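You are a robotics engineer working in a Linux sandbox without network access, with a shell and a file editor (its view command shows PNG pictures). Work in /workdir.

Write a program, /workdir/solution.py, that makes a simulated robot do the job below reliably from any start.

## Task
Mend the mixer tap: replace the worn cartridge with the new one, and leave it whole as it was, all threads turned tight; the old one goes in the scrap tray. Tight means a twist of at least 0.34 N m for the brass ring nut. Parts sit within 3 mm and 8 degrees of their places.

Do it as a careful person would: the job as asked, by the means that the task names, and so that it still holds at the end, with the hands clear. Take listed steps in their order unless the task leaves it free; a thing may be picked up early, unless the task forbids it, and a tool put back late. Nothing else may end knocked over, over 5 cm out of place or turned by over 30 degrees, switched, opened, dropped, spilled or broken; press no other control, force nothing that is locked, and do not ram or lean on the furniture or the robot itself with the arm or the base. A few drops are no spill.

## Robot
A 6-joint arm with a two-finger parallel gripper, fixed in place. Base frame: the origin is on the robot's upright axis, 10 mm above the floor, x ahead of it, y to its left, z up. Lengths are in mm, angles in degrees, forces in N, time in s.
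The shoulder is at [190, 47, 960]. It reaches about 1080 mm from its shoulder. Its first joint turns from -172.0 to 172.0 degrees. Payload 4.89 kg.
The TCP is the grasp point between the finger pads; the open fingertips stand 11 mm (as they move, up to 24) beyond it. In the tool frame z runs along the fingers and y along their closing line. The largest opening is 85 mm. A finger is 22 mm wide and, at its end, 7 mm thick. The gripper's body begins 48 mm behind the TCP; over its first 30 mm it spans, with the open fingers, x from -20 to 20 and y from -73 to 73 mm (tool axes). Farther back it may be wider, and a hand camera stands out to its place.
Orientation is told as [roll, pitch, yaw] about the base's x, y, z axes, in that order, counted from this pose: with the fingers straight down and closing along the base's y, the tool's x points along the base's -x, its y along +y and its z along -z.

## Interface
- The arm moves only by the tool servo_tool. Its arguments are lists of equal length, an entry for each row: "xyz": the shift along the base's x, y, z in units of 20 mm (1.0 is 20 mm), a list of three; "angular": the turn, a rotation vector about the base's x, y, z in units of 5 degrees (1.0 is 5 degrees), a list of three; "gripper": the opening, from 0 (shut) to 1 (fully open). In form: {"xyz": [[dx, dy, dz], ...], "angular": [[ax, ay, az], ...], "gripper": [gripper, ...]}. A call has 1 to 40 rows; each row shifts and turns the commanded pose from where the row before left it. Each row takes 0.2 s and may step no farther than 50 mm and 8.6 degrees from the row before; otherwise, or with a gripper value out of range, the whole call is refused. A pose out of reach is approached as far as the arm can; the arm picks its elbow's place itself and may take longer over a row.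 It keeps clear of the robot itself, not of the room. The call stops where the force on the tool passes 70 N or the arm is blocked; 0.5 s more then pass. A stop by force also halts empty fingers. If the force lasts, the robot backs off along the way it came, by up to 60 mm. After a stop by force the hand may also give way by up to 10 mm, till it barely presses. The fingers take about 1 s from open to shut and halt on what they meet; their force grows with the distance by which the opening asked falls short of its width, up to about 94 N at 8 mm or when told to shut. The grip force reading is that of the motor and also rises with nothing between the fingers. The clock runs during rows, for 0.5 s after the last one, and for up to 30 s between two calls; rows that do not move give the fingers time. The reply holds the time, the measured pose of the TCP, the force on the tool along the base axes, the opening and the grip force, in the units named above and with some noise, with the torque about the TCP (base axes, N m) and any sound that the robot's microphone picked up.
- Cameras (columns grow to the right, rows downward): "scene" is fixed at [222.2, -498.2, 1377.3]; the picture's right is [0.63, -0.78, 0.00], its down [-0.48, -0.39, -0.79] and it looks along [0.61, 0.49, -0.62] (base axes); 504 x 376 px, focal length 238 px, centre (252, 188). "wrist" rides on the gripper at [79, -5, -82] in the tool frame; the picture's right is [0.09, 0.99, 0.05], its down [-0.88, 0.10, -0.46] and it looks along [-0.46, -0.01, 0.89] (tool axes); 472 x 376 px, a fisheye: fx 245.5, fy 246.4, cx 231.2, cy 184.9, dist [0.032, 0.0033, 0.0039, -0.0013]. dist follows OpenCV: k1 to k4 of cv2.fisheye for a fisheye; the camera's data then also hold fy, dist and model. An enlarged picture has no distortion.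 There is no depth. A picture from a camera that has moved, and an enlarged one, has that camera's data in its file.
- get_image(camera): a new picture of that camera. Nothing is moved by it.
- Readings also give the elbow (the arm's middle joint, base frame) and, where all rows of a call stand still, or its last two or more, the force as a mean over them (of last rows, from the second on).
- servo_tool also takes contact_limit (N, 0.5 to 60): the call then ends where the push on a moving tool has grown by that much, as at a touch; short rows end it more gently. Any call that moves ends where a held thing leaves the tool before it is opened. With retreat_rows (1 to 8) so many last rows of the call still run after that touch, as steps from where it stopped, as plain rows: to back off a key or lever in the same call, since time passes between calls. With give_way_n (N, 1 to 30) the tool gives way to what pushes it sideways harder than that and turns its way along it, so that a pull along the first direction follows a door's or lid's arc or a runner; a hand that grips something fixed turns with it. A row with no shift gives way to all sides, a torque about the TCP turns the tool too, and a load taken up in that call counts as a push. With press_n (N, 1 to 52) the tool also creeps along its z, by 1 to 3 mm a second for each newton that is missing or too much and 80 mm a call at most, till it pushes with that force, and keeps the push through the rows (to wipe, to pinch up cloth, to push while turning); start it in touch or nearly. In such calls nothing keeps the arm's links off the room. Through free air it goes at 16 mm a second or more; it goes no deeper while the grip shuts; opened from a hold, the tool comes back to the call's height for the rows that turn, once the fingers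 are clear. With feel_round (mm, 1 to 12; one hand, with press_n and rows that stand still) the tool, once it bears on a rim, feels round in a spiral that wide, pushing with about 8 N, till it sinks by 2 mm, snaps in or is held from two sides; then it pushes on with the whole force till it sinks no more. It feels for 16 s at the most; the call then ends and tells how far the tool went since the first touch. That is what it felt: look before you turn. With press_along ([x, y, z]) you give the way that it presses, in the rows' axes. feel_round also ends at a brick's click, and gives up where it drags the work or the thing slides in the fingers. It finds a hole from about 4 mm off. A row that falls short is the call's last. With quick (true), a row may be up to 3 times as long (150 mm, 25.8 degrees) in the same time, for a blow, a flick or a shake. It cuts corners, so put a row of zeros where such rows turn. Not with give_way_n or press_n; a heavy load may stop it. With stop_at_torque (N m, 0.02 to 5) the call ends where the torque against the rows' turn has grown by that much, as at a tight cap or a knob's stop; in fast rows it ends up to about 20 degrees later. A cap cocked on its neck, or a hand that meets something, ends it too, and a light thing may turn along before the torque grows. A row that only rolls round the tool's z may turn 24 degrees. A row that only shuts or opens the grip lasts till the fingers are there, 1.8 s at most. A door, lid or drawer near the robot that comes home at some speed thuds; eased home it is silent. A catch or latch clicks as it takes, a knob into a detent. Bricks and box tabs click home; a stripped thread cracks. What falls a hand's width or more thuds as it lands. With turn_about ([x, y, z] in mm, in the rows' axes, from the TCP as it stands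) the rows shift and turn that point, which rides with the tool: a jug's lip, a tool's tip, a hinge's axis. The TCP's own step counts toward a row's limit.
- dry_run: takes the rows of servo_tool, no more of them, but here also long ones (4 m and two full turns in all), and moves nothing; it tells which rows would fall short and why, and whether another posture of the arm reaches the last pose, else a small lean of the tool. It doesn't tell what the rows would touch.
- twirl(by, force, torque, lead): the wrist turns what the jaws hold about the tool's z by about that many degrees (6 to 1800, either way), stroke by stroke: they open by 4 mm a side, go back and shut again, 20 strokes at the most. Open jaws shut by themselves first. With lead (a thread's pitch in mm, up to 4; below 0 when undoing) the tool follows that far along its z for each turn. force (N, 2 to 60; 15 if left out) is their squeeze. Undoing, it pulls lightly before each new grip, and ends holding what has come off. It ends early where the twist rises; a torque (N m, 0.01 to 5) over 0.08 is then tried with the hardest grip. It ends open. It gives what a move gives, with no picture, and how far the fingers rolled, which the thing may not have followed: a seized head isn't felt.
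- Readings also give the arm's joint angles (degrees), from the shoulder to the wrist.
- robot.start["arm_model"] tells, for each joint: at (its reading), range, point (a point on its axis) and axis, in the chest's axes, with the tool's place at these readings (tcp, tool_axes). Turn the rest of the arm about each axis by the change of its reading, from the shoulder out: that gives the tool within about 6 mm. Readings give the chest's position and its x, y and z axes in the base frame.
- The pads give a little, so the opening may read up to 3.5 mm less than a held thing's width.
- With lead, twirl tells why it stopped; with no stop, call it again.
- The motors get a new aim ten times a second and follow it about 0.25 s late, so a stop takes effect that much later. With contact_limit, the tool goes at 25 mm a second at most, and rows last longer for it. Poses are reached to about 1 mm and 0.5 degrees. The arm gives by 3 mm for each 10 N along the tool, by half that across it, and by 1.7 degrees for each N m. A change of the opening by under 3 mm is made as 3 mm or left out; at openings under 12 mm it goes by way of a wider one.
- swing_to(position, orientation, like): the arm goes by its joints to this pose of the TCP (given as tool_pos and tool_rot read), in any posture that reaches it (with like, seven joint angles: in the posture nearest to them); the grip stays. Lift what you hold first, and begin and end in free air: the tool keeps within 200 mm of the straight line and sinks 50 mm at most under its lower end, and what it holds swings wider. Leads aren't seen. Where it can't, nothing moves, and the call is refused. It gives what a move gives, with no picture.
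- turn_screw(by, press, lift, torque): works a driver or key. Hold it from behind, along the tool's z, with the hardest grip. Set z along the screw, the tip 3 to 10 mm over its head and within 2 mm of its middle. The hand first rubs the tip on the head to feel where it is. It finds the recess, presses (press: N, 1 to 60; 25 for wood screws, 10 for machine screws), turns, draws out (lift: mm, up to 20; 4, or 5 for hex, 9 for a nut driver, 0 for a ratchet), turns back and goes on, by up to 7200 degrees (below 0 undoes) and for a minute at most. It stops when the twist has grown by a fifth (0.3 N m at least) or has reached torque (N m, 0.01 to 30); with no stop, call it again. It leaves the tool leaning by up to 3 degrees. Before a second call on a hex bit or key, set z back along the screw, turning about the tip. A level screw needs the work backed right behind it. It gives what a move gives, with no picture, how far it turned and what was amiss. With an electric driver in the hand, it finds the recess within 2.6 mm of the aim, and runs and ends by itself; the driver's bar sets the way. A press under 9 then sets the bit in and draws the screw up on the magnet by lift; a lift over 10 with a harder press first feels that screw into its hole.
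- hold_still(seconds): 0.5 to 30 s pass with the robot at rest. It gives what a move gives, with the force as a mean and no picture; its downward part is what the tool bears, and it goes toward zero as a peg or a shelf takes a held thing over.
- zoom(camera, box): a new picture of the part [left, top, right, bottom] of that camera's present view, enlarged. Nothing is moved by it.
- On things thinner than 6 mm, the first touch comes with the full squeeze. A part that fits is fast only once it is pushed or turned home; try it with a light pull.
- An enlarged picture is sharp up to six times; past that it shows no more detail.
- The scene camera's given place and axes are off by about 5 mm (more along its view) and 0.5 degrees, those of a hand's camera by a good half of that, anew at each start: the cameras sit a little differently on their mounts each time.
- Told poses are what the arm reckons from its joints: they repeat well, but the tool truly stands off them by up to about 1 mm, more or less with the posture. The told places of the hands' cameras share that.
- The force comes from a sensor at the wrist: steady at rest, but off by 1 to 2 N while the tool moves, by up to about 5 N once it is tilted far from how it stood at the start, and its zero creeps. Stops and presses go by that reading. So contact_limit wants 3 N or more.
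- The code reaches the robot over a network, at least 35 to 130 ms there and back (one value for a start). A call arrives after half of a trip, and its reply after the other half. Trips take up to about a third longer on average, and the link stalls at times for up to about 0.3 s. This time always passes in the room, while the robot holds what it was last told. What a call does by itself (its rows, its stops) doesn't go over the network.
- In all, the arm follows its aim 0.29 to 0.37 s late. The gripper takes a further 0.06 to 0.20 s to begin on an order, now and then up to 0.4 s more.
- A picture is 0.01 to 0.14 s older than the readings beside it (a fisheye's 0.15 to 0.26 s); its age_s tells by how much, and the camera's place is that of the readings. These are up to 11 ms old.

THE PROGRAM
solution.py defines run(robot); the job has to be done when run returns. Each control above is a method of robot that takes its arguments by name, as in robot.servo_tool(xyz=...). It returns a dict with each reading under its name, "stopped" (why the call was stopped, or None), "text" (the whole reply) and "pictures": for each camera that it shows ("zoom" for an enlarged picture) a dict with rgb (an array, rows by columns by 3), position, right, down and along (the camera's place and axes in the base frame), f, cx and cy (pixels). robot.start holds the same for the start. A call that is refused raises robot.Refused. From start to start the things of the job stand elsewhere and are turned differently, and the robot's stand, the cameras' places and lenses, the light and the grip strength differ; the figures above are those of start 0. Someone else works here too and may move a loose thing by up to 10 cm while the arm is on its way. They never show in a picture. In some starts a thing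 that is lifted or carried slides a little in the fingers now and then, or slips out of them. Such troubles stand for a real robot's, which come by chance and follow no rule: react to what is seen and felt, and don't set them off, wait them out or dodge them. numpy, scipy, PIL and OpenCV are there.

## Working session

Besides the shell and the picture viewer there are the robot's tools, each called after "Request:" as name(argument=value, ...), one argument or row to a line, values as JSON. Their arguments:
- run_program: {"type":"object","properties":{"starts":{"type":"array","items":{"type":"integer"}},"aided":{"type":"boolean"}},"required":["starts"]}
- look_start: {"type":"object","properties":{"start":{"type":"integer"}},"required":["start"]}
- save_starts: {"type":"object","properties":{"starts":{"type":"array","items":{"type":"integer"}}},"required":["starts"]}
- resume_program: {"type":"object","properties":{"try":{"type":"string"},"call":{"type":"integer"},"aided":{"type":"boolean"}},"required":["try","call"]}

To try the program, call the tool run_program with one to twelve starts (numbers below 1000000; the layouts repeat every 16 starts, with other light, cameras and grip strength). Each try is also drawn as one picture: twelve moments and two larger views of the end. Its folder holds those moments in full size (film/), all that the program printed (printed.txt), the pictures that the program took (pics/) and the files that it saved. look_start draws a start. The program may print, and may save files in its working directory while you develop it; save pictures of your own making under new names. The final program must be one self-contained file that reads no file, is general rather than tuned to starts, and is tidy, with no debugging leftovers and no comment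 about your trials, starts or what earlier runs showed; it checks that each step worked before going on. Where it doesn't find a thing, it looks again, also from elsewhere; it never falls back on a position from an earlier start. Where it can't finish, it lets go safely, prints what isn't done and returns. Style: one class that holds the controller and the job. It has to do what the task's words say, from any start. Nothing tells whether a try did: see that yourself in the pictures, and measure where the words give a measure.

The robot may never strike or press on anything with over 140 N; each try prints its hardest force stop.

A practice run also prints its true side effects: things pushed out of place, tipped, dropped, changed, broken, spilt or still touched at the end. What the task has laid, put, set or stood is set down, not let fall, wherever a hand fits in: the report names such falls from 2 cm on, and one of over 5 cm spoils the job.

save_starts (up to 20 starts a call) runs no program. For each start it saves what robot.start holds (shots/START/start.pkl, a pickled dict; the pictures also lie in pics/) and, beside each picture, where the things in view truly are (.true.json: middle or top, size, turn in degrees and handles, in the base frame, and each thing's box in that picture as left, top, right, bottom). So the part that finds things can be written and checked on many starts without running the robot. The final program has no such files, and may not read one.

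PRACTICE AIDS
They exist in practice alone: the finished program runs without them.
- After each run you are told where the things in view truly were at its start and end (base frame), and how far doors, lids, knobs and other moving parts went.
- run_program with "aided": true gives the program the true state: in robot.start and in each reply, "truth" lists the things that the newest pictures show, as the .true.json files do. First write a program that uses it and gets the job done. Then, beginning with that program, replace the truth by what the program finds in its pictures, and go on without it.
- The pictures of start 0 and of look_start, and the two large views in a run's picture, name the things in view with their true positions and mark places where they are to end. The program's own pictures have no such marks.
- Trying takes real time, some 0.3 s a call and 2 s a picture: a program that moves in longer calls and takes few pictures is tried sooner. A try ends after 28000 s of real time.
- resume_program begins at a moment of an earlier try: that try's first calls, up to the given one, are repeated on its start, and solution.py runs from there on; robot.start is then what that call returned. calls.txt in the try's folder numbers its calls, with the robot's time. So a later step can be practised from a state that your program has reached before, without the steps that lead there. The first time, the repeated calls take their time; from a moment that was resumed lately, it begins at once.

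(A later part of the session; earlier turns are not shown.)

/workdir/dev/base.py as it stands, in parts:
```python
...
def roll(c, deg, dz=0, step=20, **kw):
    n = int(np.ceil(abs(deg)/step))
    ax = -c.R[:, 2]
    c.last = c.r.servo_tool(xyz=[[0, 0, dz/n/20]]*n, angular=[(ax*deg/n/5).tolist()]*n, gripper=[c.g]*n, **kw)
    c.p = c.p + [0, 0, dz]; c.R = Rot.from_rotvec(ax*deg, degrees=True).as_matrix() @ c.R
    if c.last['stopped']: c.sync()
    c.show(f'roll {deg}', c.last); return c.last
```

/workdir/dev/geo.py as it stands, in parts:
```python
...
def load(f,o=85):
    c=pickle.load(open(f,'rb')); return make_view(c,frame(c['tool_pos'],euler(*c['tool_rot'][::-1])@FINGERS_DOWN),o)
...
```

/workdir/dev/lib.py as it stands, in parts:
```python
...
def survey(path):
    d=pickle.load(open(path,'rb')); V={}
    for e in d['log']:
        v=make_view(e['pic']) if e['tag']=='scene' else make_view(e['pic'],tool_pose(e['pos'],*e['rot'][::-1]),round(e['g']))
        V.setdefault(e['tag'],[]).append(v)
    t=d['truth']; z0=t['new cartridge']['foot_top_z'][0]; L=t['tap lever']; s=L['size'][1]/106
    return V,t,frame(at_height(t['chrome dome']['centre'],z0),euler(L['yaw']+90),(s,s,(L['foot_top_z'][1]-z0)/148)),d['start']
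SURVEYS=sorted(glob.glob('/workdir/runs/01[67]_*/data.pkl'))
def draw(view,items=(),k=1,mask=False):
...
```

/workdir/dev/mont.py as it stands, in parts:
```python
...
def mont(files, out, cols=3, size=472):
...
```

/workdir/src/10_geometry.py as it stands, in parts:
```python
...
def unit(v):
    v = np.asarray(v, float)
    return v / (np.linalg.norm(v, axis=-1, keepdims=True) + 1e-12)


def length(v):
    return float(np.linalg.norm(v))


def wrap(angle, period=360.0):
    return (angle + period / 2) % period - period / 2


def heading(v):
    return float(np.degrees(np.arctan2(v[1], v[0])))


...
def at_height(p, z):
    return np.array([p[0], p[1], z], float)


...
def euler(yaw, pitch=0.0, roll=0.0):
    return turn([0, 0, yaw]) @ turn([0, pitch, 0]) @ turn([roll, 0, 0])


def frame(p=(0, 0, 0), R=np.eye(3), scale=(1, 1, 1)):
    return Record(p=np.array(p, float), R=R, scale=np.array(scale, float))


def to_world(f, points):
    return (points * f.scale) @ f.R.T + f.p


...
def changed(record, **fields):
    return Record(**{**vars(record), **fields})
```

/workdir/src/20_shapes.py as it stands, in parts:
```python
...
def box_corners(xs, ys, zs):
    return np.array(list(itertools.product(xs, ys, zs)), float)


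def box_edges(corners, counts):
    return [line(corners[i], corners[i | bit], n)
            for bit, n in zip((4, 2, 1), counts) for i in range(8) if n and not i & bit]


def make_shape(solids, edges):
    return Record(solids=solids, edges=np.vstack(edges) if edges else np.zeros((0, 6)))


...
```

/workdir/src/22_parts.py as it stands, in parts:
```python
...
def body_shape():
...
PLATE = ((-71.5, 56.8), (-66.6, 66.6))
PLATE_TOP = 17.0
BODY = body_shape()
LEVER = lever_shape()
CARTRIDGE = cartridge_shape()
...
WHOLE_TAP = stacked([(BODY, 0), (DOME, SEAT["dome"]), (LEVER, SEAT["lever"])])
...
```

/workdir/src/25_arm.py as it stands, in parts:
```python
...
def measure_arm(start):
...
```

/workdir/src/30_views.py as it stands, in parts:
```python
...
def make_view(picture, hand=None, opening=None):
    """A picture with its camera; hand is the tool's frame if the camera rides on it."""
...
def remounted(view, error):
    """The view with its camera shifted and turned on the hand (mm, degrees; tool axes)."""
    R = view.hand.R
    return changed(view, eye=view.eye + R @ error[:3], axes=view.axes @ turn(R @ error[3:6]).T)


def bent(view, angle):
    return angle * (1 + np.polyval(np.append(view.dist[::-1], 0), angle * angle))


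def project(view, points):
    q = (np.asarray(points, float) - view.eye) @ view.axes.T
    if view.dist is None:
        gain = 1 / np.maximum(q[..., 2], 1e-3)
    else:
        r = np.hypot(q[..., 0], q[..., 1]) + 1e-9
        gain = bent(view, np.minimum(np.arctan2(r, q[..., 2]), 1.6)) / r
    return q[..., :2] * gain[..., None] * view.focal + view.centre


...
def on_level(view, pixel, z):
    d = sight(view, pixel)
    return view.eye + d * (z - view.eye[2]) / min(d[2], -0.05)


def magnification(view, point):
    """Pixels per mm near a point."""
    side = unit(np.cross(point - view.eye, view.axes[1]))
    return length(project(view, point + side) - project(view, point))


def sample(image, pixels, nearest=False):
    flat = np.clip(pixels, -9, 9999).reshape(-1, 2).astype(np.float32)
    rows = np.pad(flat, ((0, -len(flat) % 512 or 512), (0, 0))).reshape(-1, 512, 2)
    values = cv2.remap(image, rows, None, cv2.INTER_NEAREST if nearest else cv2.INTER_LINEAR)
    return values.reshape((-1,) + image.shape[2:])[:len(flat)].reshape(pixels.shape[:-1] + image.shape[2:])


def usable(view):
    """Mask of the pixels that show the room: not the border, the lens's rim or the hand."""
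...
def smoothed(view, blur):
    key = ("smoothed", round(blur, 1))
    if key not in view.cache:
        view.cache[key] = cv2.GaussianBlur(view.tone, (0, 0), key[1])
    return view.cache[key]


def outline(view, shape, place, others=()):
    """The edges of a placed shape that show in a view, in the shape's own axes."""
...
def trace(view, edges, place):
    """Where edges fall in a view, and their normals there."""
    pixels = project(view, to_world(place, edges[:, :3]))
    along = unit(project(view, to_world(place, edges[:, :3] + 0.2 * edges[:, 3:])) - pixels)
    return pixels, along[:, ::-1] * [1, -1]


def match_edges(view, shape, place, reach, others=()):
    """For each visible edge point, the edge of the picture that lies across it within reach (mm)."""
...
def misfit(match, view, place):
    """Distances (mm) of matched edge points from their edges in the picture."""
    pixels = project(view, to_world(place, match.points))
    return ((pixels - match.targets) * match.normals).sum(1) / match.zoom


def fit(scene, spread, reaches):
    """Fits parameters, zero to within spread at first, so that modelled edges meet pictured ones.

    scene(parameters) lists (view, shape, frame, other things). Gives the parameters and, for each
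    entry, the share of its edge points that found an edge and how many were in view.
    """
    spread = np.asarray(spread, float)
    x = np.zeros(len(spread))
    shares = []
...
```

View /workdir/pics/m.png

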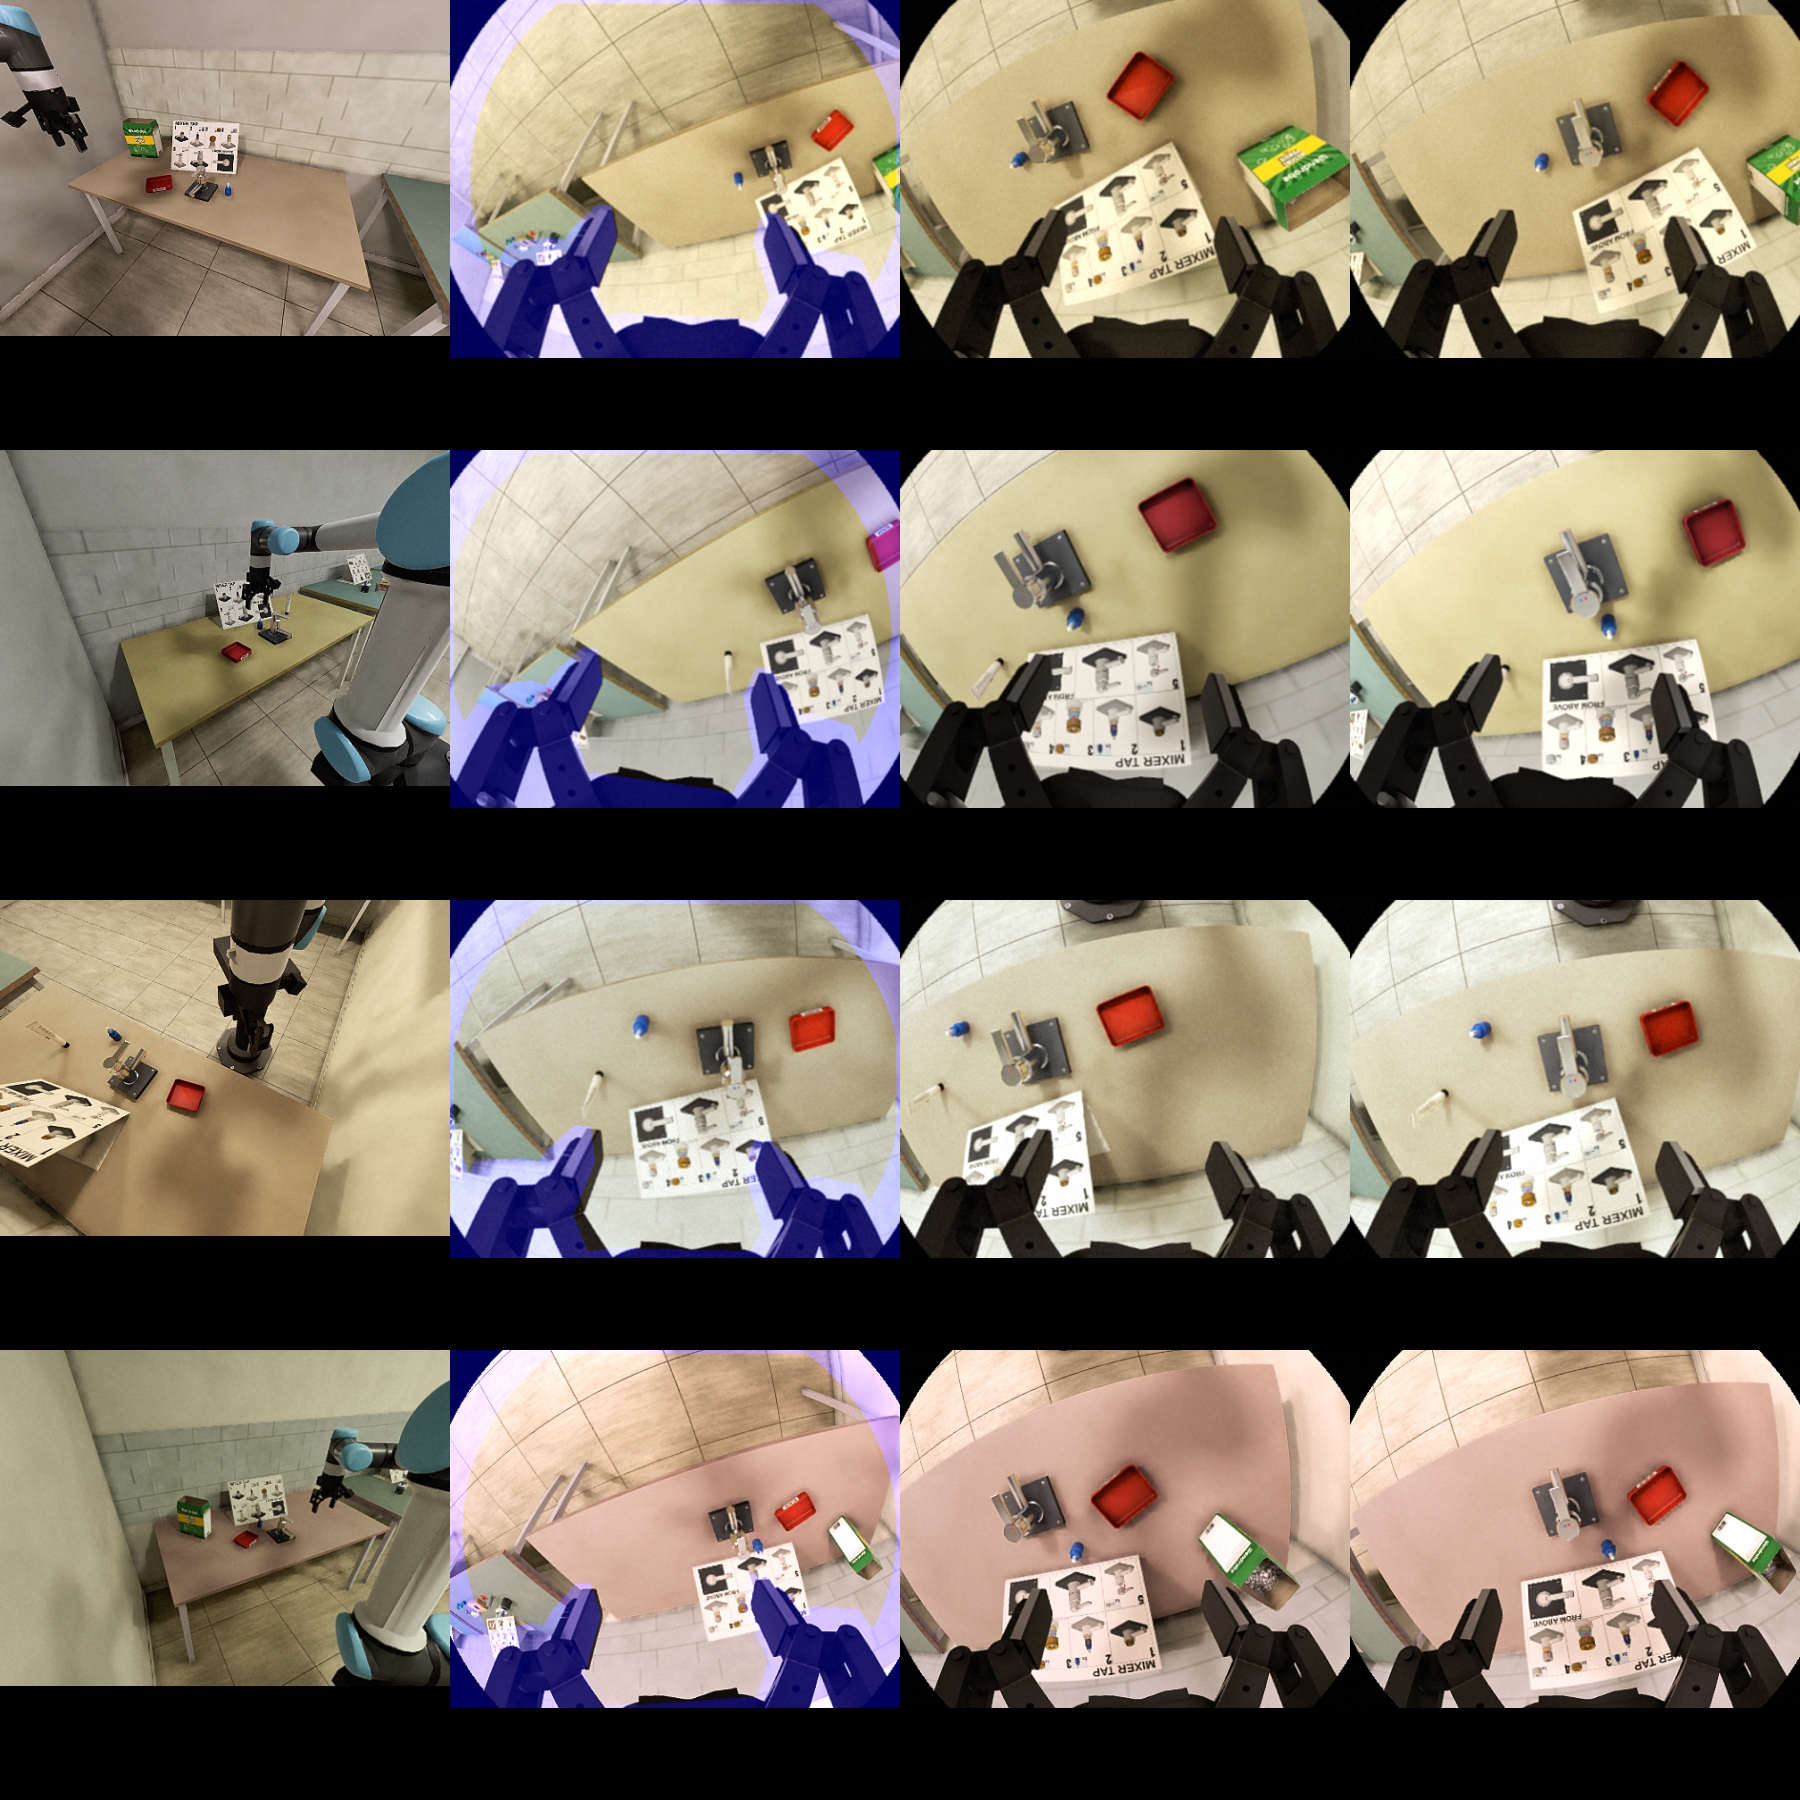

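```bash
cd /workdir; cat > /tmp/t.py <<'EOF'
exec(open('/workdir/dev/lib.py').read())
import json
for i in range(16):
    s=pickle.load(open(f'shots/{i}/start.pkl','rb')); arm=measure_arm(s)
    t={x['name']:x for f in glob.glob(f'shots/{i}/pics/*.true.json') for x in json.load(open(f))['things']}
    v=make_view(s['pictures']['scene']); z=s['tool_pos'][2]-350
    c=on_level(v,v.centre,z); T=np.array(t['chrome dome']['centre']); p=np.array(s['tool_pos'])
    print(i,'start',p.round(),'az',round(heading(p-arm.root)),'r',round(length((p-arm.root)[:2])),'| cam az',round(heading(c-arm.root)),'r',round(length((c-arm.root)[:2])),'| tap az',round(heading(T-arm.root)),'r',round(length((T-arm.root)[:2])),'yaw',wrap(t['tap lever']['yaw']+90),'table',t['scrap']['top'][2]-4 if 'scrap' in t else None, 'eye',v.eye.round(), s['tool_rot'])
print(arm, s['arm_model']['range'])
EOF
python3 /tmp/t.py
```

```text
0 start [ 318. -316. 1154.] az -51 r 408 | cam az -3 r 735 | tap az -12 r 847 yaw 4.0 table 752.0 eye [ 222. -498. 1377.] [0.0, -0.1, 0.1]
1 start [ 266. -506. 1025.] az -68 r 546 | cam az -46 r 566 | tap az -19 r 854 yaw 0.0 table 672.0 eye [ 221. -649. 1452.] [0.0, 0.0, 0.0]
2 start [ 307. -315. 1109.] az -52 r 400 | cam az 24 r 452 | tap az -28 r 755 yaw -1.0 table 737.0 eye [ 400. -647. 1380.] [-0.1, 0.1, -0.1]
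3 start [ -38. -559. 1192.] az -100 r 567 | cam az -79 r 546 | tap az -80 r 748 yaw -50.0 table 832.0 eye [ 220. -650. 1622.] [0.0, -0.2, 0.0]
4 start [ 525. -166. 1050.] az -20 r 493 | cam az -15 r 269 | tap az 27 r 680 yaw 43.0 table 654.0 eye [  51.  647. 1281.] [0.0, 0.0, 0.0]
5 start [ 335. -534. 1009.] az -63 r 600 | cam az -41 r 1770 | tap az -16 r 822 yaw -1.0 table 646.0 eye [ 402.  497. 1268.] [-0.1, 0.0, 0.0]
6 start [ 482.  -11. 1235.] az -1 r 422 | cam az 0 r 683 | tap az -16 r 793 yaw 0.0 table 830.0 eye [  52. -498. 1620.] [0.0, -0.1, 0.0]
7 start [ 586.  274. 1053.] az 28 r 593 | cam az 16 r 537 | tap az -17 r 763 yaw 1.0 table 685.0 eye [  52. -498. 1308.] [0.0, 0.0, -0.1]
8 start [ 572. -117. 1152.] az -13 r 526 | cam az -49 r 1354 | tap az -22 r 819 yaw -3.0 table 764.0 eye [  52.  497. 1385.] [0.0, 0.0, 0.0]
9 start [ 461. -377.  954.] az -43 r 550 | cam az -40 r 918 | tap az -16 r 784 yaw 5.0 table 640.0 eye [ 403. -650. 1416.] [0.0, 0.0, 0.0]
10 start [391. 204. 951.] az 32 r 389 | cam az 8 r 1523 | tap az -8 r 740 yaw 3.0 table 658.0 eye [  53. -499. 1278.] [0.0, 0.0, 0.0]
11 start [ 529.  133. 1127.] az 16 r 487 | cam az -29 r 188 | tap az -17 r 796 yaw -3.0 table 780.0 eye [ 399. -498. 1580.] [0.0, -0.1, 0.0]
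12 start [ 544.  -31. 1128.] az -4 r 485 | cam az 12 r 397 | tap az -24 r 796 yaw 4.0 table 805.0 eye [  52. -498. 1444.] [0.1, 0.0, 0.1]
13 start [ 422. -267. 1068.] az -36 r 450 | cam az -48 r 545 | tap az -35 r 771 yaw -84.0 table 728.0 eye [  52. -500. 1508.] [0.0, 0.0, 0.0]
14 start [ 189. -425. 1121.] az -73 r 444 | cam az -21 r 1106 | tap az -24 r 725 yaw 0.0 table 721.0 eye [  53. -649. 1499.] [0.0, 0.0, 0.0]
15 start [ 393. -434. 1010.] az -52 r 547 | cam az -30 r 1144 | tap az -12 r 728 yaw 3.0 table 685.0 eye [ 402.  498. 1470.] [0.0, 0.0, -0.1]
namespace(root=array([ 60. ,   0. , 960.1]), upper=444.6665604697524, fore=391.9589009067149, aside=np.float64(134.12407999999996), wrist=141.4331290751923, hand=142.10003518648404, roll_limit=168.0) [[-170.0, 170.0], [-95.0, 112.0], [0.0, 0.0], [2.0, 164.0], [-66.0, 273.0], [-170.0, 170.0], [-175.0, 175.0]]
```

```bash
cd /workdir; cat > src/35_tap.py <<'EOF'


# --------------------------------------------------------- finding the tap

def level_grid(centre, half, step):
    """Points on the level of the centre, indexed by x, then y."""
    steps = np.arange(-half, half + 1e-6, step)
    return np.stack([*np.meshgrid(steps, steps, indexing="ij"), np.zeros((len(steps),) * 2)], -1) + centre


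def laid_flat(view, image, points):
    """An image's values at points of the room, and which of the points are in view."""
    pixels = project(view, points)
    return sample(image, pixels), sample(usable(view), pixels, nearest=True) > 0


def peaks(scores, size, count):
    found = np.argwhere(scores == ndimage.maximum_filter(scores, size))
    return [tuple(i) for i in found[np.argsort(-scores[tuple(found.T)])[:count]]]


def dark_squares(views, centre, half, heights, count):
    """Frames of the likeliest places of the tap's dark base plate."""
    step = 7.0
    probes = np.array([[(r, aside, 0) for r in (52, 80)] for aside in (-42, 0, 42)]) / step
    yaws = np.arange(0, 90, 10)
    layers = []
    for z in heights:
        grid = level_grid(at_height(centre, z), half, step)
        total, voters = np.zeros((len(yaws),) + grid.shape[:2], np.float32), 0.7
        for view in views:
            shade, seen = laid_flat(view, smoothed(view, 0.8).max(2), grid)
            shade = np.where(seen, shade, np.nan)
            voters = voters + seen
            for k, side in itertools.product(range(len(yaws)), range(4)):
                for pair in np.rint(probes @ euler(yaws[k] + 90 * side).T).astype(int):
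                    inner, outer = (np.roll(shade, tuple(-probe[:2]), (0, 1)) for probe in pair)
                    total[k] += np.nan_to_num(np.tanh((outer - inner - 8) / 35)) / 12
        layers.append(total / voters)
    layers = np.array(layers)
    found = []
    for cell in peaks(layers.max((0, 1)), 15, count):
        level, k = np.unravel_index(layers[(..., *cell)].argmax(), layers.shape[:2])
        found.append(changed(frame(at_height(grid[cell], heights[level]), euler(yaws[k])), score=layers[(level, k, *cell)]))
    return found
EOF
cat > /tmp/t.py <<'EOF'
exec(open('/workdir/dev/lib.py').read())
import json
for i in range(16):
    s=pickle.load(open(f'shots/{i}/start.pkl','rb')); arm=measure_arm(s)
    t={x['name']:x for f in glob.glob(f'shots/{i}/pics/*.true.json') for x in json.load(open(f))['things']}
    v=make_view(s['pictures']['scene']); z=s['tool_pos'][2]-340; T=np.array(t['chrome dome']['centre']); t0=time.time()
    c=dark_squares([v],arm.root,1000,[z-40,z+40],3)
    print(i,[((f.p-T)[:2].round(),round(float(f.score),2)) for f in c],round(time.time()-t0,1))
for p in SURVEYS:
    V,t,T,s=survey(p); z=s['tool_pos'][2]-340; t0=time.time()
    c=dark_squares(V['far'],T.p+[60,-70,0],350,z+np.arange(-120,121,15),3); C=to_world(T,np.array([-7.3,0,17]))
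    print(p[-16:-9],[((f.p-C).round(),round(wrap(heading(f.R[:,0])-heading(T.R[:,0]),90)),round(float(f.score),2)) for f in c[:2]],T.scale.round(2),round(time.time()-t0,1))
EOF
python3 /tmp/t.py
```

```text
0 [(array([-36.,  -8.]), 0.55), (array([-120.,  -43.]), 0.54), (array([-785.,   41.]), 0.52)] 0.1
1 [(array([-51.,  -9.]), 0.54), (array([-1794.,   -30.]), 0.53), (array([19., 33.]), 0.5)] 0.1
2 [(array([ 222., -159.]), 0.59), (array([ 278., -138.]), 0.59), (array([-1668.,    58.]), 0.56)] 0.1
3 [(array([  -8., 1724.]), 0.59), (array([-1.,  9.]), 0.55), (array([  55., 1724.]), 0.54)] 0.1
4 [(array([262., 191.]), 0.57), (array([-18.,   2.]), 0.56), (array([-95.,  44.]), 0.5)] 0.1
5 [(array([-1784.,  -124.]), 0.59), (array([-1770.,    30.]), 0.59), (array([-1791.,   464.]), 0.58)] 0.1
6 [(array([-1764.,   726.]), 0.63), (array([-1729.,    96.]), 0.58), (array([-1729.,   -93.]), 0.56)] 0.1
7 [(array([-79., -26.]), 0.56), (array([-2.,  9.]), 0.51), (array([-1017.,   359.]), 0.46)] 0.1
8 [(array([-760.,  472.]), 0.56), (array([-102.,  122.]), 0.52), (array([ 3., 31.]), 0.51)] 0.1
9 [(array([-1754.,   -56.]), 0.54), (array([-662.,  -14.]), 0.53), (array([-1754.,    84.]), 0.5)] 0.1
10 [(array([-669.,  396.]), 0.53), (array([ -18., -899.]), 0.52), (array([-662.,  200.]), 0.49)] 0.1
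11 [(array([-18., -17.]), 0.52), (array([-585.,   11.]), 0.47), (array([-830.,  606.]), 0.45)] 0.1
12 [(array([-1693.,   -35.]), 0.59), (array([-1259.,  1169.]), 0.45), (array([-1224.,  1064.]), 0.45)] 0.1
13 [(array([-768., -267.]), 0.6), (array([-1601.,   650.]), 0.59), (array([-754., -400.]), 0.56)] 0.1
14 [(array([-570.,  213.]), 0.57), (array([-227., 1291.]), 0.55), (array([-94., -46.]), 0.54)] 0.1
15 [(array([-1711.,  -269.]), 0.59), (array([ 11., -17.]), 0.54), (array([-24.,  46.]), 0.49)] 0.1
start17 [(array([  4.,  -7., -29.]), 0, 0.64), (array([207., 182., 136.]), 30, 0.33)] [0.93 0.93 0.95] 0.6
start18 [(array([-44.,  21.,  37.]), 1, 0.56), (array([-282.,  245.,   67.]), -29, 0.48)] [1.11 1.11 1.11] 0.5
start20 [(array([  2.,  -2., -21.]), 7, 0.59), (array([324.,   5.,  69.]), 27, 0.5)] [1.03 1.03 1.05] 0.5
start21 [(array([  4.,  -7., -18.]), 1, 0.67), (array([ 193., -119.,   57.]), 31, 0.37)] [0.94 0.94 0.99] 0.5
start23 [(array([-24.,  14.,   9.]), -1, 0.67), (array([ 172., -203.,   -6.]), 29, 0.4)] [0.98 0.98 1.01] 0.5
start24 [(array([-17.,  14.,   6.]), 3, 0.65), (array([263.,  98., 156.]), -7, 0.42)] [0.94 0.94 0.94] 0.5
start25 [(array([-10.,   1.,  -9.]), 15, 0.63), (array([221., -83.,  36.]), 25, 0.42)] [0.98 0.98 0.99] 0.5
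start26 [(array([-17.,   7.,  -5.]), 17, 0.58), (array([ 214., -154.,   -5.]), 27, 0.43)] [1.03 1.03 0.97] 0.5
start27 [(array([-30.,   7.,  21.]), -17, 0.62), (array([ 383., -168.,   36.]), 13, 0.44)] [1.08 1.08 1.07] 0.5
start28 [(array([-44.,  15.,  39.]), -4, 0.57), (array([243., -69.,  69.]), -4, 0.4)] [1.08 1.08 1.07] 0.5
start29 [(array([ 40., -14., -75.]), 4, 0.54), (array([-184., -210.,    0.]), -6, 0.41)] [1. 1. 1.] 0.5
start30 [(array([  4.,   7., -25.]), 10, 0.58), (array([-255.,  266.,   35.]), 40, 0.46)] [0.97 0.97 0.92] 0.5
start31 [(array([ 11.,   0., -20.]), -3, 0.61), (array([ 179., -112.,   25.]), -13, 0.49)] [1.03 1.03 0.99] 0.5
```

```bash
cd /workdir; python3 - <<'EOF'
import re
s=open('src/30_views.py').read()
s=s.replace('''def bent(view, angle):
    return angle * (1 + np.polyval(np.append(view.dist[::-1], 0), angle * angle))
''','''def bent(view, angle):
    (k1, k2, k3, k4), square = view.dist, angle * angle
    return angle * (1 + square * (k1 + square * (k2 + square * (k3 + square * k4))))
''')
s=s.replace("r = np.hypot(q[..., 0], q[..., 1]) + 1e-9\n        gain","r = np.sqrt(q[..., 0] ** 2 + q[..., 1] ** 2) + 1e-9\n        gain")
s+='''

def edge_field(view, blur):
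    """The directions of the edges near each pixel, as vectors at twice their normal's angle."""
    if "edges" not in view.cache:
        dy, dx = np.gradient(smoothed(view, 0.8), axis=(0, 1))
        doubled = np.stack([(dx * dx - dy * dy).sum(2), (2 * dx * dy).sum(2)], -1)
        size = np.linalg.norm(doubled, axis=2) ** 0.5
        angle = np.arctan2(doubled[..., 1], doubled[..., 0]) / 2
        pixels, normals = np.stack(np.indices(size.shape)[::-1], -1), np.stack([np.cos(angle), np.sin(angle)], -1)
        ridge = (size >= sample(size, pixels + normals)) & (size > sample(size, pixels - normals)) & (usable(view) > 0)
        strength = np.maximum(size - max(0.8, 1.5 * np.percentile(size[usable(view) > 0], 35)), 0)
        view.cache["edges"] = (unit(doubled) * (ridge * strength / (strength + 3))[..., None]).astype(np.float32)
    key = ("edges", 1.3 ** round(np.log(max(blur, 1)) / np.log(1.3)))
    if key not in view.cache:
        field = cv2.GaussianBlur(view.cache["edges"], (0, 0), key[1]) * 2.5 * key[1]
        view.cache[key] = field / np.maximum(1, np.linalg.norm(field, axis=2, keepdims=True))
    return view.cache[key]


def agreement(view, shape, place, shifts, slack, others=(), most=90):
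    """How well a shape's edges meet the picture's to within slack (mm), for each of some shifts."""
    edges = outline(view, shape, place, others)
    if len(edges) < 4:
        return np.zeros(len(shifts))
    chosen = edges[np.linspace(0, len(edges) - 1, min(most, len(edges))).astype(int)]
    nx, ny = trace(view, chosen, place)[1].T
    points = to_world(place, chosen[:, :3])
    field = sample(edge_field(view, slack * magnification(view, points.mean(0))), project(view, points + shifts[:, None]))
    return (field[..., 0] @ (nx * nx - ny * ny) + field[..., 1] @ (2 * nx * ny)) * len(edges) ** 0.5 / len(chosen)


def search(views, shape, places, shifts, slack, others=()):
    """The frames, each at its best shift, from the best to the worst."""
    found = []
    for place in places:
        scores = sum(agreement(view, shape, place, shifts, slack, others) for view in views) / len(views)
        found.append(changed(place, p=place.p + shifts[scores.argmax()], score=float(scores.max())))
    return sorted(found, key=lambda place: -place.score)


def lattice(*spans):
    """All sums of whole steps: each span is a step (a vector) and how many to take either way."""
    counts = np.array(list(itertools.product(*(range(-n, n + 1) for _, n in spans))))
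    return counts @ np.array([step for step, _ in spans], float)
'''
open('src/30_views.py','w').write(s)
EOF
cat >> src/35_tap.py <<'EOF'


def fit_tap(views, tap, slack, reaches, mount_slack=1e-3):
    """The tap's frame and size from wrist pictures, with the error of that camera's mount."""
    def place(x):
        return frame(tap.p + x[:3], euler(x[3]) @ tap.R, tap.scale + x[4] + np.array([1, 1, -1]) * x[5])

    def scene(x):
        return [(remounted(view, x[6:]), WHOLE_TAP, place(x), ()) for view in views]

    spread = [slack, slack, slack, 5, 0.03, 0.008, *np.repeat([2.5, 0.3], 3) * mount_slack]
    x, shares = fit(scene, spread, reaches)
    return changed(place(x), score=overall(shares)), x[6:]


def overall(shares):
    return float(shares[:, 0] @ shares[:, 1] / (shares[:, 1].sum() + 20))


def tap_at(views, square):
    """The best fitting tap on a dark square."""
    depth = unit(square.p - np.mean([view.eye for view in views], 0))
    shifts = lattice(((5, 0, 0), 3), ((0, 5, 0), 3), (15 * depth, 7))
    middle = np.array([np.mean(PLATE[0]), 0, PLATE_TOP])
    plates = [frame(square.p, euler(yaw), (size, size, 1)) for yaw in range(0, 90, 6) for size in (0.92, 1, 1.09)]
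    plate = search(views, SQUARE, plates, shifts, 3)[0]
    size = np.repeat(plate.scale[0], 3)
    turns = [euler(yaw) @ plate.R for yaw in (0, 90, 180, 270)]
    taps = [fit_tap(views, frame(plate.p - R @ (middle * size), R, size), 15, (6, 4, 3))[0] for R in turns]
    return max(taps, key=lambda tap: tap.score)
EOF
python3 - <<'EOF'
s=open('/workdir/src/22_parts.py').read()
s=s.replace("BODY = body_shape()\n","SQUARE = make_shape([], box_edges(box_corners((-65.4, 65.4), (-65.4, 65.4), (0, 0)), (5, 5, 0))[::2])\nBODY = body_shape()\n").replace("(5, 5, 0))[::2]","(10, 10, 0))[::2]")
open('/workdir/src/22_parts.py','w').write(s)
EOF
cat > /tmp/t.py <<'EOF'
exec(open('/workdir/dev/lib.py').read())
np.set_printoptions(suppress=True,linewidth=200)
def rep(f,T): return f"{(f.p-T.p).round(1)} y{wrap(heading(f.R[:,0])-heading(T.R[:,0])):.1f} s{(f.scale-T.scale)[1:].round(3)} q{f.score:.2f}"
ims=[]
for p in SURVEYS:
    V,t,T,s=survey(p); z=s['tool_pos'][2]-340; t0=time.time()
    c=dark_squares(V['far'],T.p+[60,-70,0],350,z+np.arange(-120,121,20),2)
    a=[tap_at(V['far'],q) for q in c]; t1=time.time()
    b,_=fit_tap(V['midz'],a[0],15,(10,6,4,2,2))
    d,e=fit_tap(V['midz']+V['nearz'],b,5,(4,3,2,1,1),1)
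    print(p[-16:-9],rep(a[0],T),f'2nd {a[1].score:.2f}',round(t1-t0,1),'|',rep(b,T),'|',rep(d,T),e.round(2),round(time.time()-t1,1))
    if len(ims)<9: ims+=[draw(remounted(V[k][i],e),[(WHOLE_TAP,d)],2) for k,i in (('midz',0),('nearz',0),('nearz',2))]
mont(ims,'/workdir/pics/m.png',3,600)
EOF
python3 /tmp/t.py
```

```text
start17 [-3.3  2.8 -4.8] y-0.7 s[0.034 0.034] q0.38 2nd 0.21 1.3 | [-2.6  3.1  2.5] y0.0 s[0.002 0.005] q0.58 | [-2.9  2.9 -0.5] y-0.1 s[ 0.001 -0.003] q0.50 [ 1.8  -0.91  4.08 -0.08 -0.22  0.06] 0.8
start18 [ 1.4  2.3 -0.7] y-0.1 s[0.001 0.002] q0.57 2nd 0.26 1.1 | [0.9 2.2 1. ] y-0.3 s[0.    0.004] q0.68 | [0.2 0.5 0.7] y-0.4 s[-0.     0.005] q0.68 [-0.52 -1.93  0.31 -0.    0.04  0.01] 0.7
start20 [-3.8  1.6 -3.1] y-0.3 s[-0.012 -0.002] q0.60 2nd 0.18 1.4 | [-3.5  2.6 -3.1] y-0.1 s[-0.006  0.009] q0.52 | [-2.6  2.8 -2.3] y0.1 s[-0.008  0.007] q0.53 [ 0.28 -1.97  0.01 -0.12 -0.19 -0.29] 0.7
start21 [ 4.   2.1 -4.9] y0.3 s[0.025 0.033] q0.44 2nd 0.20 1.4 | [2.8 2.5 0.3] y-0.1 s[-0.006 -0.   ] q0.60 | [1.9 1.  0.8] y-0.0 s[-0.006  0.005] q0.59 [-0.98 -0.76 -1.2   0.16  0.18 -0.13] 0.7
start23 [-0.9  5.9 -3.3] y0.1 s[-0.001  0.029] q0.43 2nd 0.15 1.4 | [0.  5.5 1.5] y-0.1 s[-0.001  0.016] q0.46 | [ 0.4  4.  -0.7] y-0.0 s[-0.001  0.015] q0.48 [ 0.76  0.64  3.1   0.29 -0.18 -0.19] 0.7
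start24 [ 4.   1.4 -6.3] y0.2 s[-0.004  0.015] q0.56 2nd 0.17 1.3 | [ 3.   2.1 -4.7] y-0.1 s[-0.     0.008] q0.65 | [2.2 1.8 0.6] y-0.0 s[-0.001  0.008] q0.57 [ 0.51 -0.17 -5.23  0.05  0.01 -0.01] 0.7
start25 [-4.4 -2.4 -3. ] y0.1 s[0.007 0.019] q0.43 2nd 0.21 1.3 | [-2.3 -2.6 -0. ] y0.1 s[0.002 0.013] q0.64 | [-0.1 -0.6 -0.8] y0.2 s[0.001 0.013] q0.69 [-0.97  1.01  1.09 -0.12 -0.07 -0.15] 0.7
start26 [-3.7  1.1 -5.3] y0.5 s[-0.     0.029] q0.48 2nd 0.26 1.4 | [-3.4  2.6  0.1] y0.1 s[-0.006  0.019] q0.44 | [-1.4  1.8 -0.8] y0.4 s[-0.007  0.006] q0.59 [ 1.5  -0.41  3.55  0.16 -0.5  -0.44] 0.7
start27 [ 6.  -0.7 -4.5] y-0.1 s[-0.009  0.008] q0.57 2nd 0.24 1.5 | [ 5.2 -0.  -5.7] y0.0 s[-0.002  0.008] q0.60 | [ 1.  -0.5 -1.2] y0.0 s[-0.002  0.015] q0.67 [ 1.34  1.21 -5.62  0.32  0.33  0.06] 0.7
start28 [-0.2  2.4  1.3] y0.9 s[-0.012  0.015] q0.50 2nd 0.19 1.4 | [1.4 1.3 0.5] y0.6 s[-0.002  0.005] q0.62 | [0.5 0.5 0.8] y0.6 s[-0.002  0.004] q0.66 [ 1.18  0.23  0.26  0.15 -0.09  0.04] 0.7
start29 [1.7 4.3 3.3] y-0.2 s[-0.007  0.001] q0.53 2nd 0.19 1.4 | [3.2 3.8 1.3] y0.2 s[0.004 0.004] q0.69 | [ 2.1  2.3 -0.2] y0.3 s[0.004 0.01 ] q0.59 [-1.52 -0.89  0.51  0.14  0.21 -0.05] 0.7
start30 [0.5 4.8 0.1] y0.4 s[-0.003  0.013] q0.54 2nd 0.22 1.4 | [-0.1  3.9  3.1] y0.2 s[-0.004  0.005] q0.63 | [-0.2  2.1 -0.9] y0.3 s[-0.005  0.005] q0.56 [-0.58 -1.07  4.24  0.12 -0.01 -0.12] 0.7
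start31 [ 1.5  0.4 -3. ] y0.0 s[-0.003  0.026] q0.47 2nd 0.21 1.4 | [ 2.3  0.8 -0.6] y0.2 s[0.001 0.008] q0.57 | [ 0.2  0.8 -0.4] y0.3 s[0.    0.008] q0.63 [ 2.31 -0.7   0.18 -0.   -0.03 -0.09] 0.7
```

View /workdir/pics/m.png

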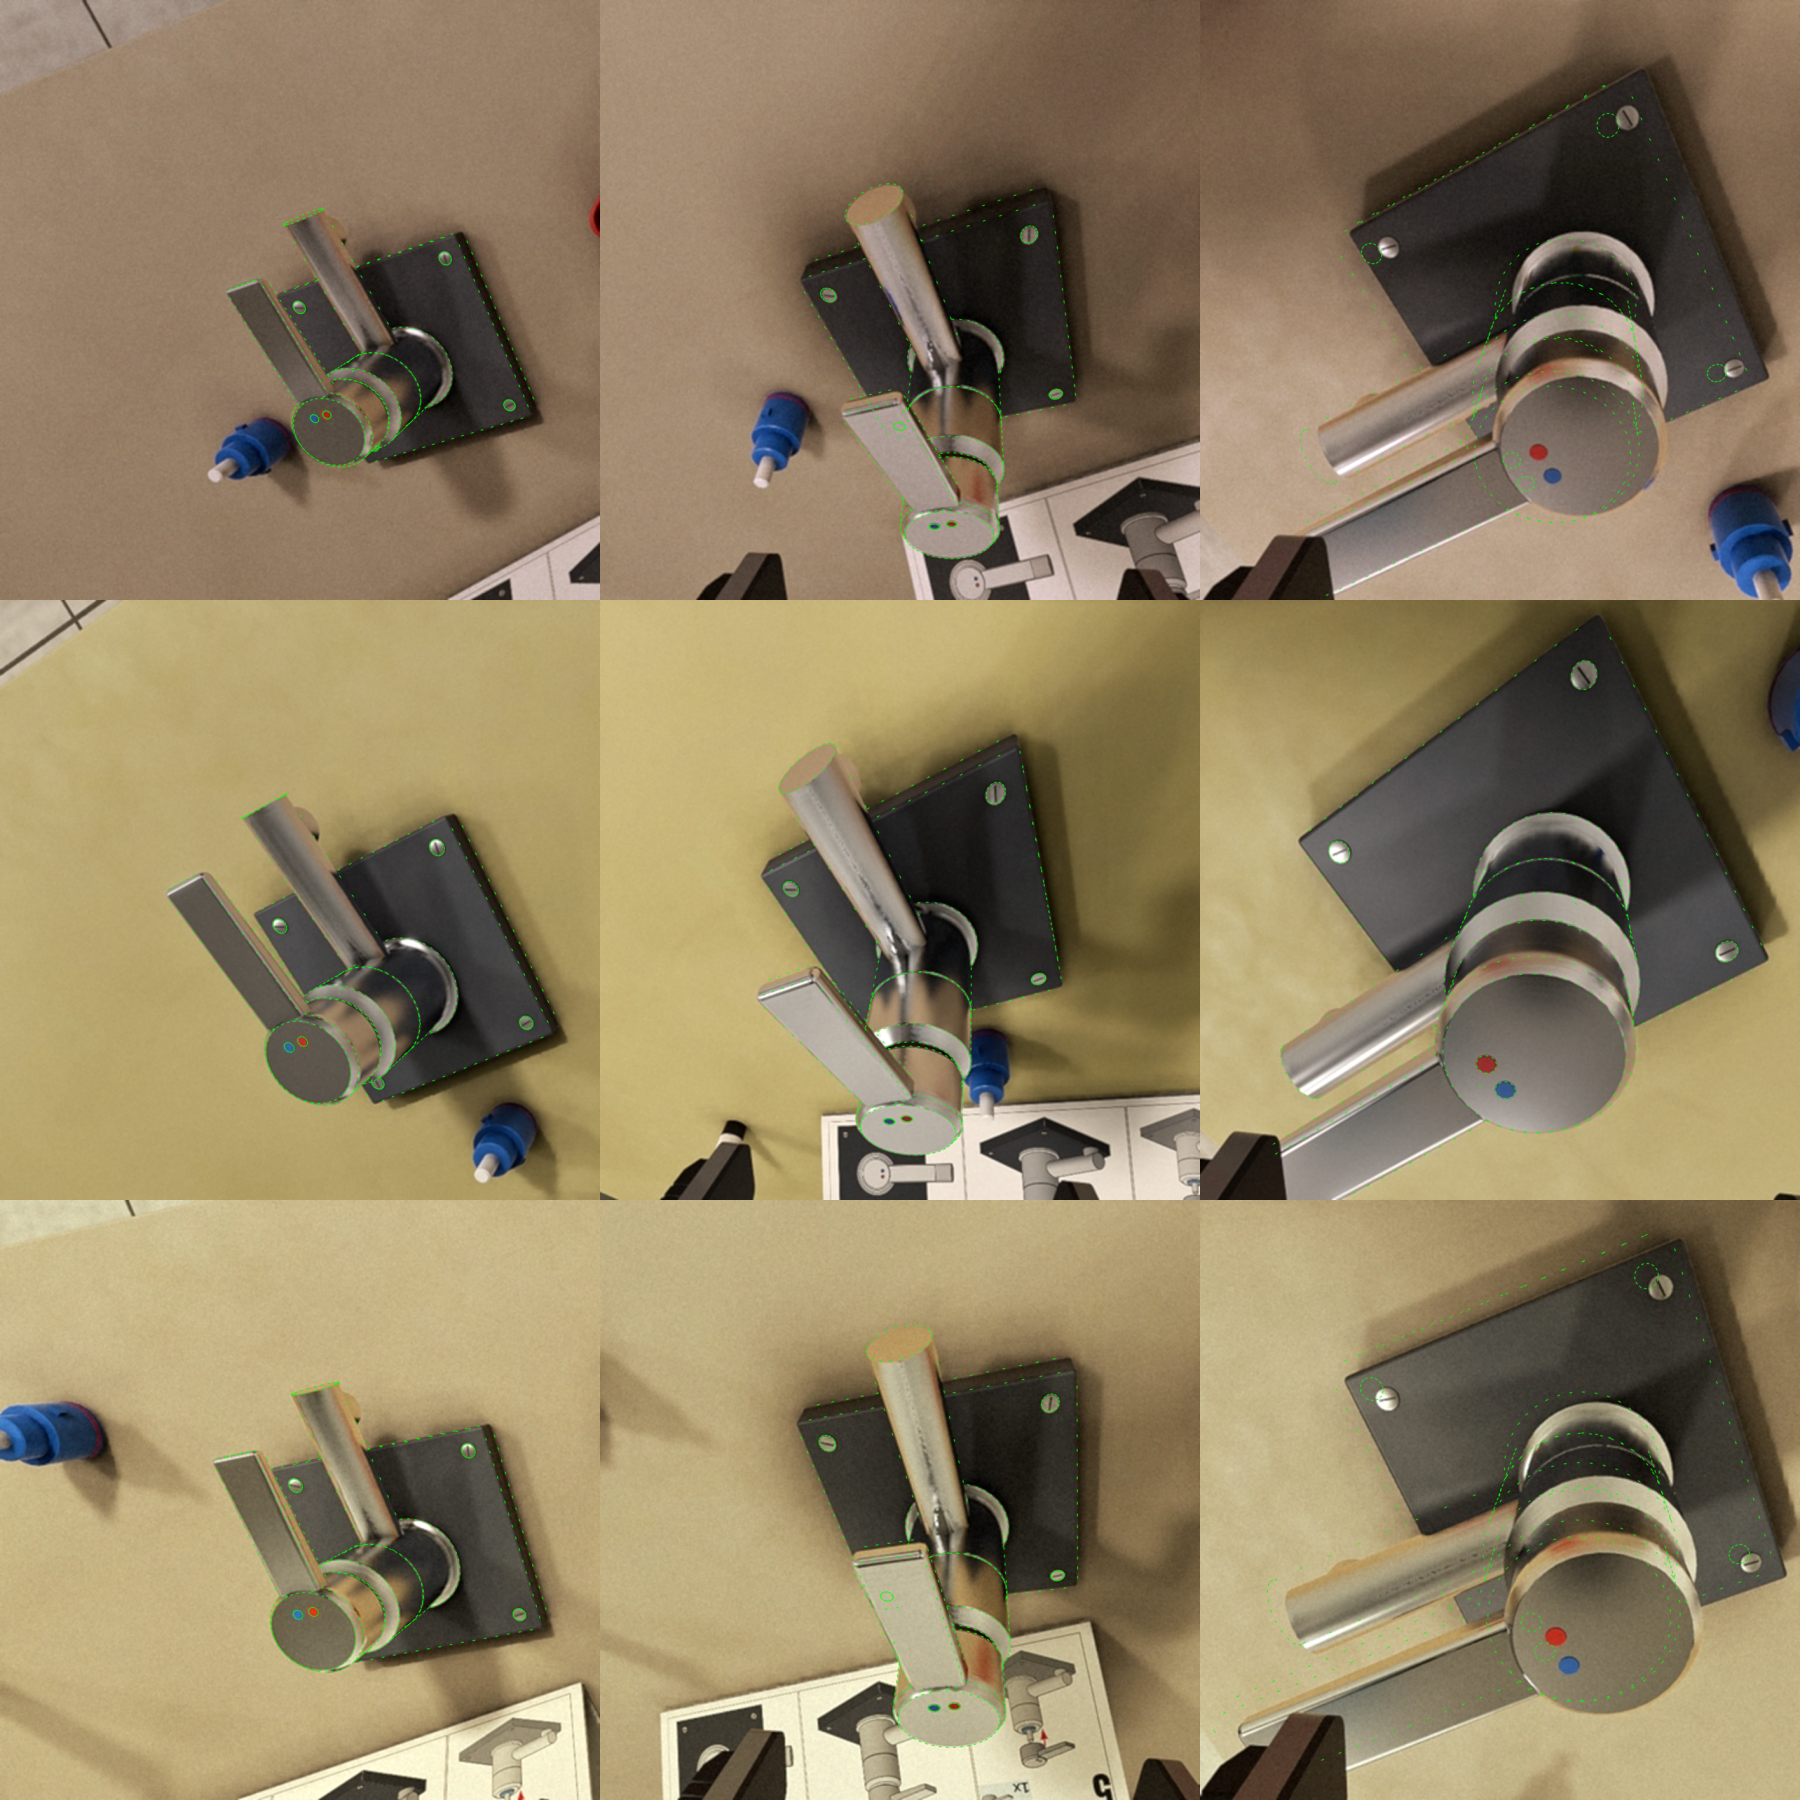

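```bash
cd /workdir; python3 - <<'EOF'
s=open('src/30_views.py').read()
a=s.index('def fit(scene'); b=s.index('def edge_field')
s=s[:a]+'''def solve(scene, matches, spread, x, width):
    """The parameters that best lay matched edge points on their edges, heedless of those far beyond width."""
    def misfits(y):
        return np.concatenate([misfit(m, entry[0], entry[2]) for m, entry in zip(matches, scene(y))])

    strengths = np.concatenate([m.weights for m in matches])
    widths = np.concatenate([np.full(len(m.points), max(width, 0.5 / m.zoom)) for m in matches])
    r = misfits(x)
    slopes = np.stack([misfits(x + d) - r for d in np.diag(spread) * 0.01], 1) * 100
    for _ in range(4):
        w = strengths / (widths ** 2 + r ** 2) / (1 + (r / widths / 2) ** 2)
        normal = slopes.T @ (slopes * w[:, None]) + np.eye(len(x))
        x = x - spread * np.linalg.solve(normal, slopes.T @ (w * r) + x / spread)
        r = misfits(x)
    return x


def fit(scene, spread, reaches, x=None):
    """Fits parameters, zero to within spread at first, so that modelled edges meet pictured ones.

    scene(parameters) lists (view, shape, frame, other things). Gives the parameters, the share
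    of the edge points in view that lie on an edge of the picture, and how many are in view.
    """
    spread = np.asarray(spread, float)
    x = np.zeros(len(spread)) if x is None else x
    for reach in reaches:
        matches = [match_edges(view, shape, place, reach, others) for view, shape, place, others in scene(x)]
        x = solve(scene, matches, spread, x, reach / 3)
    met = sum(np.minimum(m.weights * 2.5, 1)[np.abs(misfit(m, view, place)) < max(0.45, 0.9 / m.zoom)].sum()
              for m, (view, _, place, _) in zip(matches, scene(x)))
    count = sum(m.count for m in matches)
    return x, float(met / (count + 10)), count


'''+s[b:]
s=s.replace('''    if len(edges) < 4:
        return None
    pixels, normals''','''    if len(edges) < 4:
        return Record(points=np.zeros((0, 3)), normals=np.zeros((0, 2)), zoom=1.0, count=0,
                      targets=np.zeros((0, 2)), weights=np.zeros(0))
    pixels, normals''')
open('src/30_views.py','w').write(s)
s=open('src/35_tap.py').read()
a=s.index('def fit_tap'); b=s.index('def tap_at')
s=s[:a]+'''def adjusted_tap(tap, x):
    return frame(tap.p + x[:3], euler(x[3]) @ tap.R, tap.scale + x[4] + np.array([1, 1, -1]) * x[5])


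def fit_tap(views, tap, spread, reaches):
    x, share, _ = fit(lambda y: [(view, WHOLE_TAP, adjusted_tap(tap, y), ()) for view in views], spread, reaches)
    return changed(adjusted_tap(tap, x), score=share)


def calibrate(views, tap):
    """The tap's frame and size from wrist pictures at several turns, with the error of that camera's mount."""
    def scene(y):
        return [(remounted(view, y[6:]), WHOLE_TAP, adjusted_tap(tap, y), ()) for view in views]

    matches = []
    for view in views:
        shifts = lattice((2 * view.axes[0], 7), (2 * view.axes[1], 7), (4 * view.axes[2], 2))
        seen = fit_tap([view], search([view], WHOLE_TAP, [tap], shifts, 1.2)[0], (4, 4, 4, 0.7, 0.01, 0.004), (2.5, 1.5, 1))
        matches.append(match_edges(view, WHOLE_TAP, seen, 0.8))
    spread = np.array([6, 6, 6, 2, 0.03, 0.01, 3, 3, 4, 0.3, 0.3, 0.3])
    x = solve(scene, matches, spread, solve(scene, matches, spread, np.zeros(12), 3), 0.7)
    x, share, _ = fit(scene, spread, (1.2, 1), x)
    return changed(adjusted_tap(tap, x), score=share), x[6:]


'''+s[b:]
s=s.replace("R, size), 15, (6, 4, 3))[0] for","R, size), ROUGH_TAP, (6, 4, 3)) for").replace("def adjusted_tap","ROUGH_TAP = (15, 15, 15, 5, 0.03, 0.008)\n\n\ndef adjusted_tap")
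open('src/35_tap.py','w').write(s)
s=open('/tmp/t.py').read()
s=s.replace("b,_=fit_tap(V['midz'],a[0],15,(10,6,4,2,2))","b=fit_tap(V['midz'],a[0],ROUGH_TAP,(10,6,4,2,2))").replace("fit_tap(V['midz']+V['nearz'],b,5,(4,3,2,1,1),1)","calibrate(V['midz']+V['nearz'],b)").replace("rep(a[0],T),f'2nd {a[1].score:.2f}',round(t1-t0,1),'|',rep(b,T),'|',","")
open('/tmp/t.py','w').write(s)
EOF
cp /tmp/t.py dev/t_tap.py; python3 /tmp/t.py
```

```text
start17 [-0.  -0.4  1.1] y-0.2 s[0.001 0.002] q0.66 [-2.22 -3.24  2.27 -0.1  -0.19  0.06] 1.1
start18 [0.2 0.5 0.7] y-0.3 s[-0.     0.005] q0.68 [-0.52 -1.93  0.31 -0.    0.04  0.01] 1.0
start20 [-0.1 -0.4 -1.9] y0.1 s[-0.008  0.007] q0.70 [-0.38 -6.12 -0.37 -0.13 -0.2  -0.29] 1.0
start21 [ 0.5 -0.3  0.5] y-0.1 s[-0.006  0.005] q0.73 [-0.1  -2.5  -1.01  0.16  0.2  -0.13] 1.1
start23 [ 0.2  0.2 -0.8] y-0.0 s[-0.001  0.015] q0.64 [ 0.33 -3.18  3.44  0.28 -0.24 -0.18] 1.0
start24 [ 0.2  0.  -0.3] y-0.1 s[-0.001  0.006] q0.69 [ 2.13 -2.51 -4.15  0.05 -0.04 -0.  ] 1.1
start25 [-0.1 -0.6 -0.8] y0.2 s[0.001 0.013] q0.69 [-0.97  1.01  1.1  -0.13 -0.07 -0.15] 1.1
start26 [ 0.6 -0.4 -0.1] y0.5 s[-0.006  0.008] q0.75 [-0.63 -2.21  2.84  0.17 -0.51 -0.44] 1.1
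start27 [ 0.8 -0.5 -1.4] y0.0 s[-0.002  0.015] q0.70 [ 1.67  1.07 -5.42  0.31  0.31  0.06] 1.0
start28 [0.5 0.5 0.8] y0.6 s[-0.002  0.004] q0.66 [ 1.19  0.23  0.27  0.15 -0.09  0.04] 1.1
start29 [ 0.5  0.4 -0.2] y0.3 s[0.004 0.01 ] q0.72 [-1.27 -3.23  0.6   0.16  0.2  -0.05] 1.1
start30 [ 0.3 -0.  -0.2] y0.3 s[-0.005  0.006] q0.73 [-2.05 -2.67  3.41  0.14  0.01 -0.12] 1.1
start31 [ 0.2  0.8 -0.5] y0.3 s[0.    0.008] q0.63 [ 2.34 -0.7   0.22 -0.   -0.04 -0.09] 1.1
```

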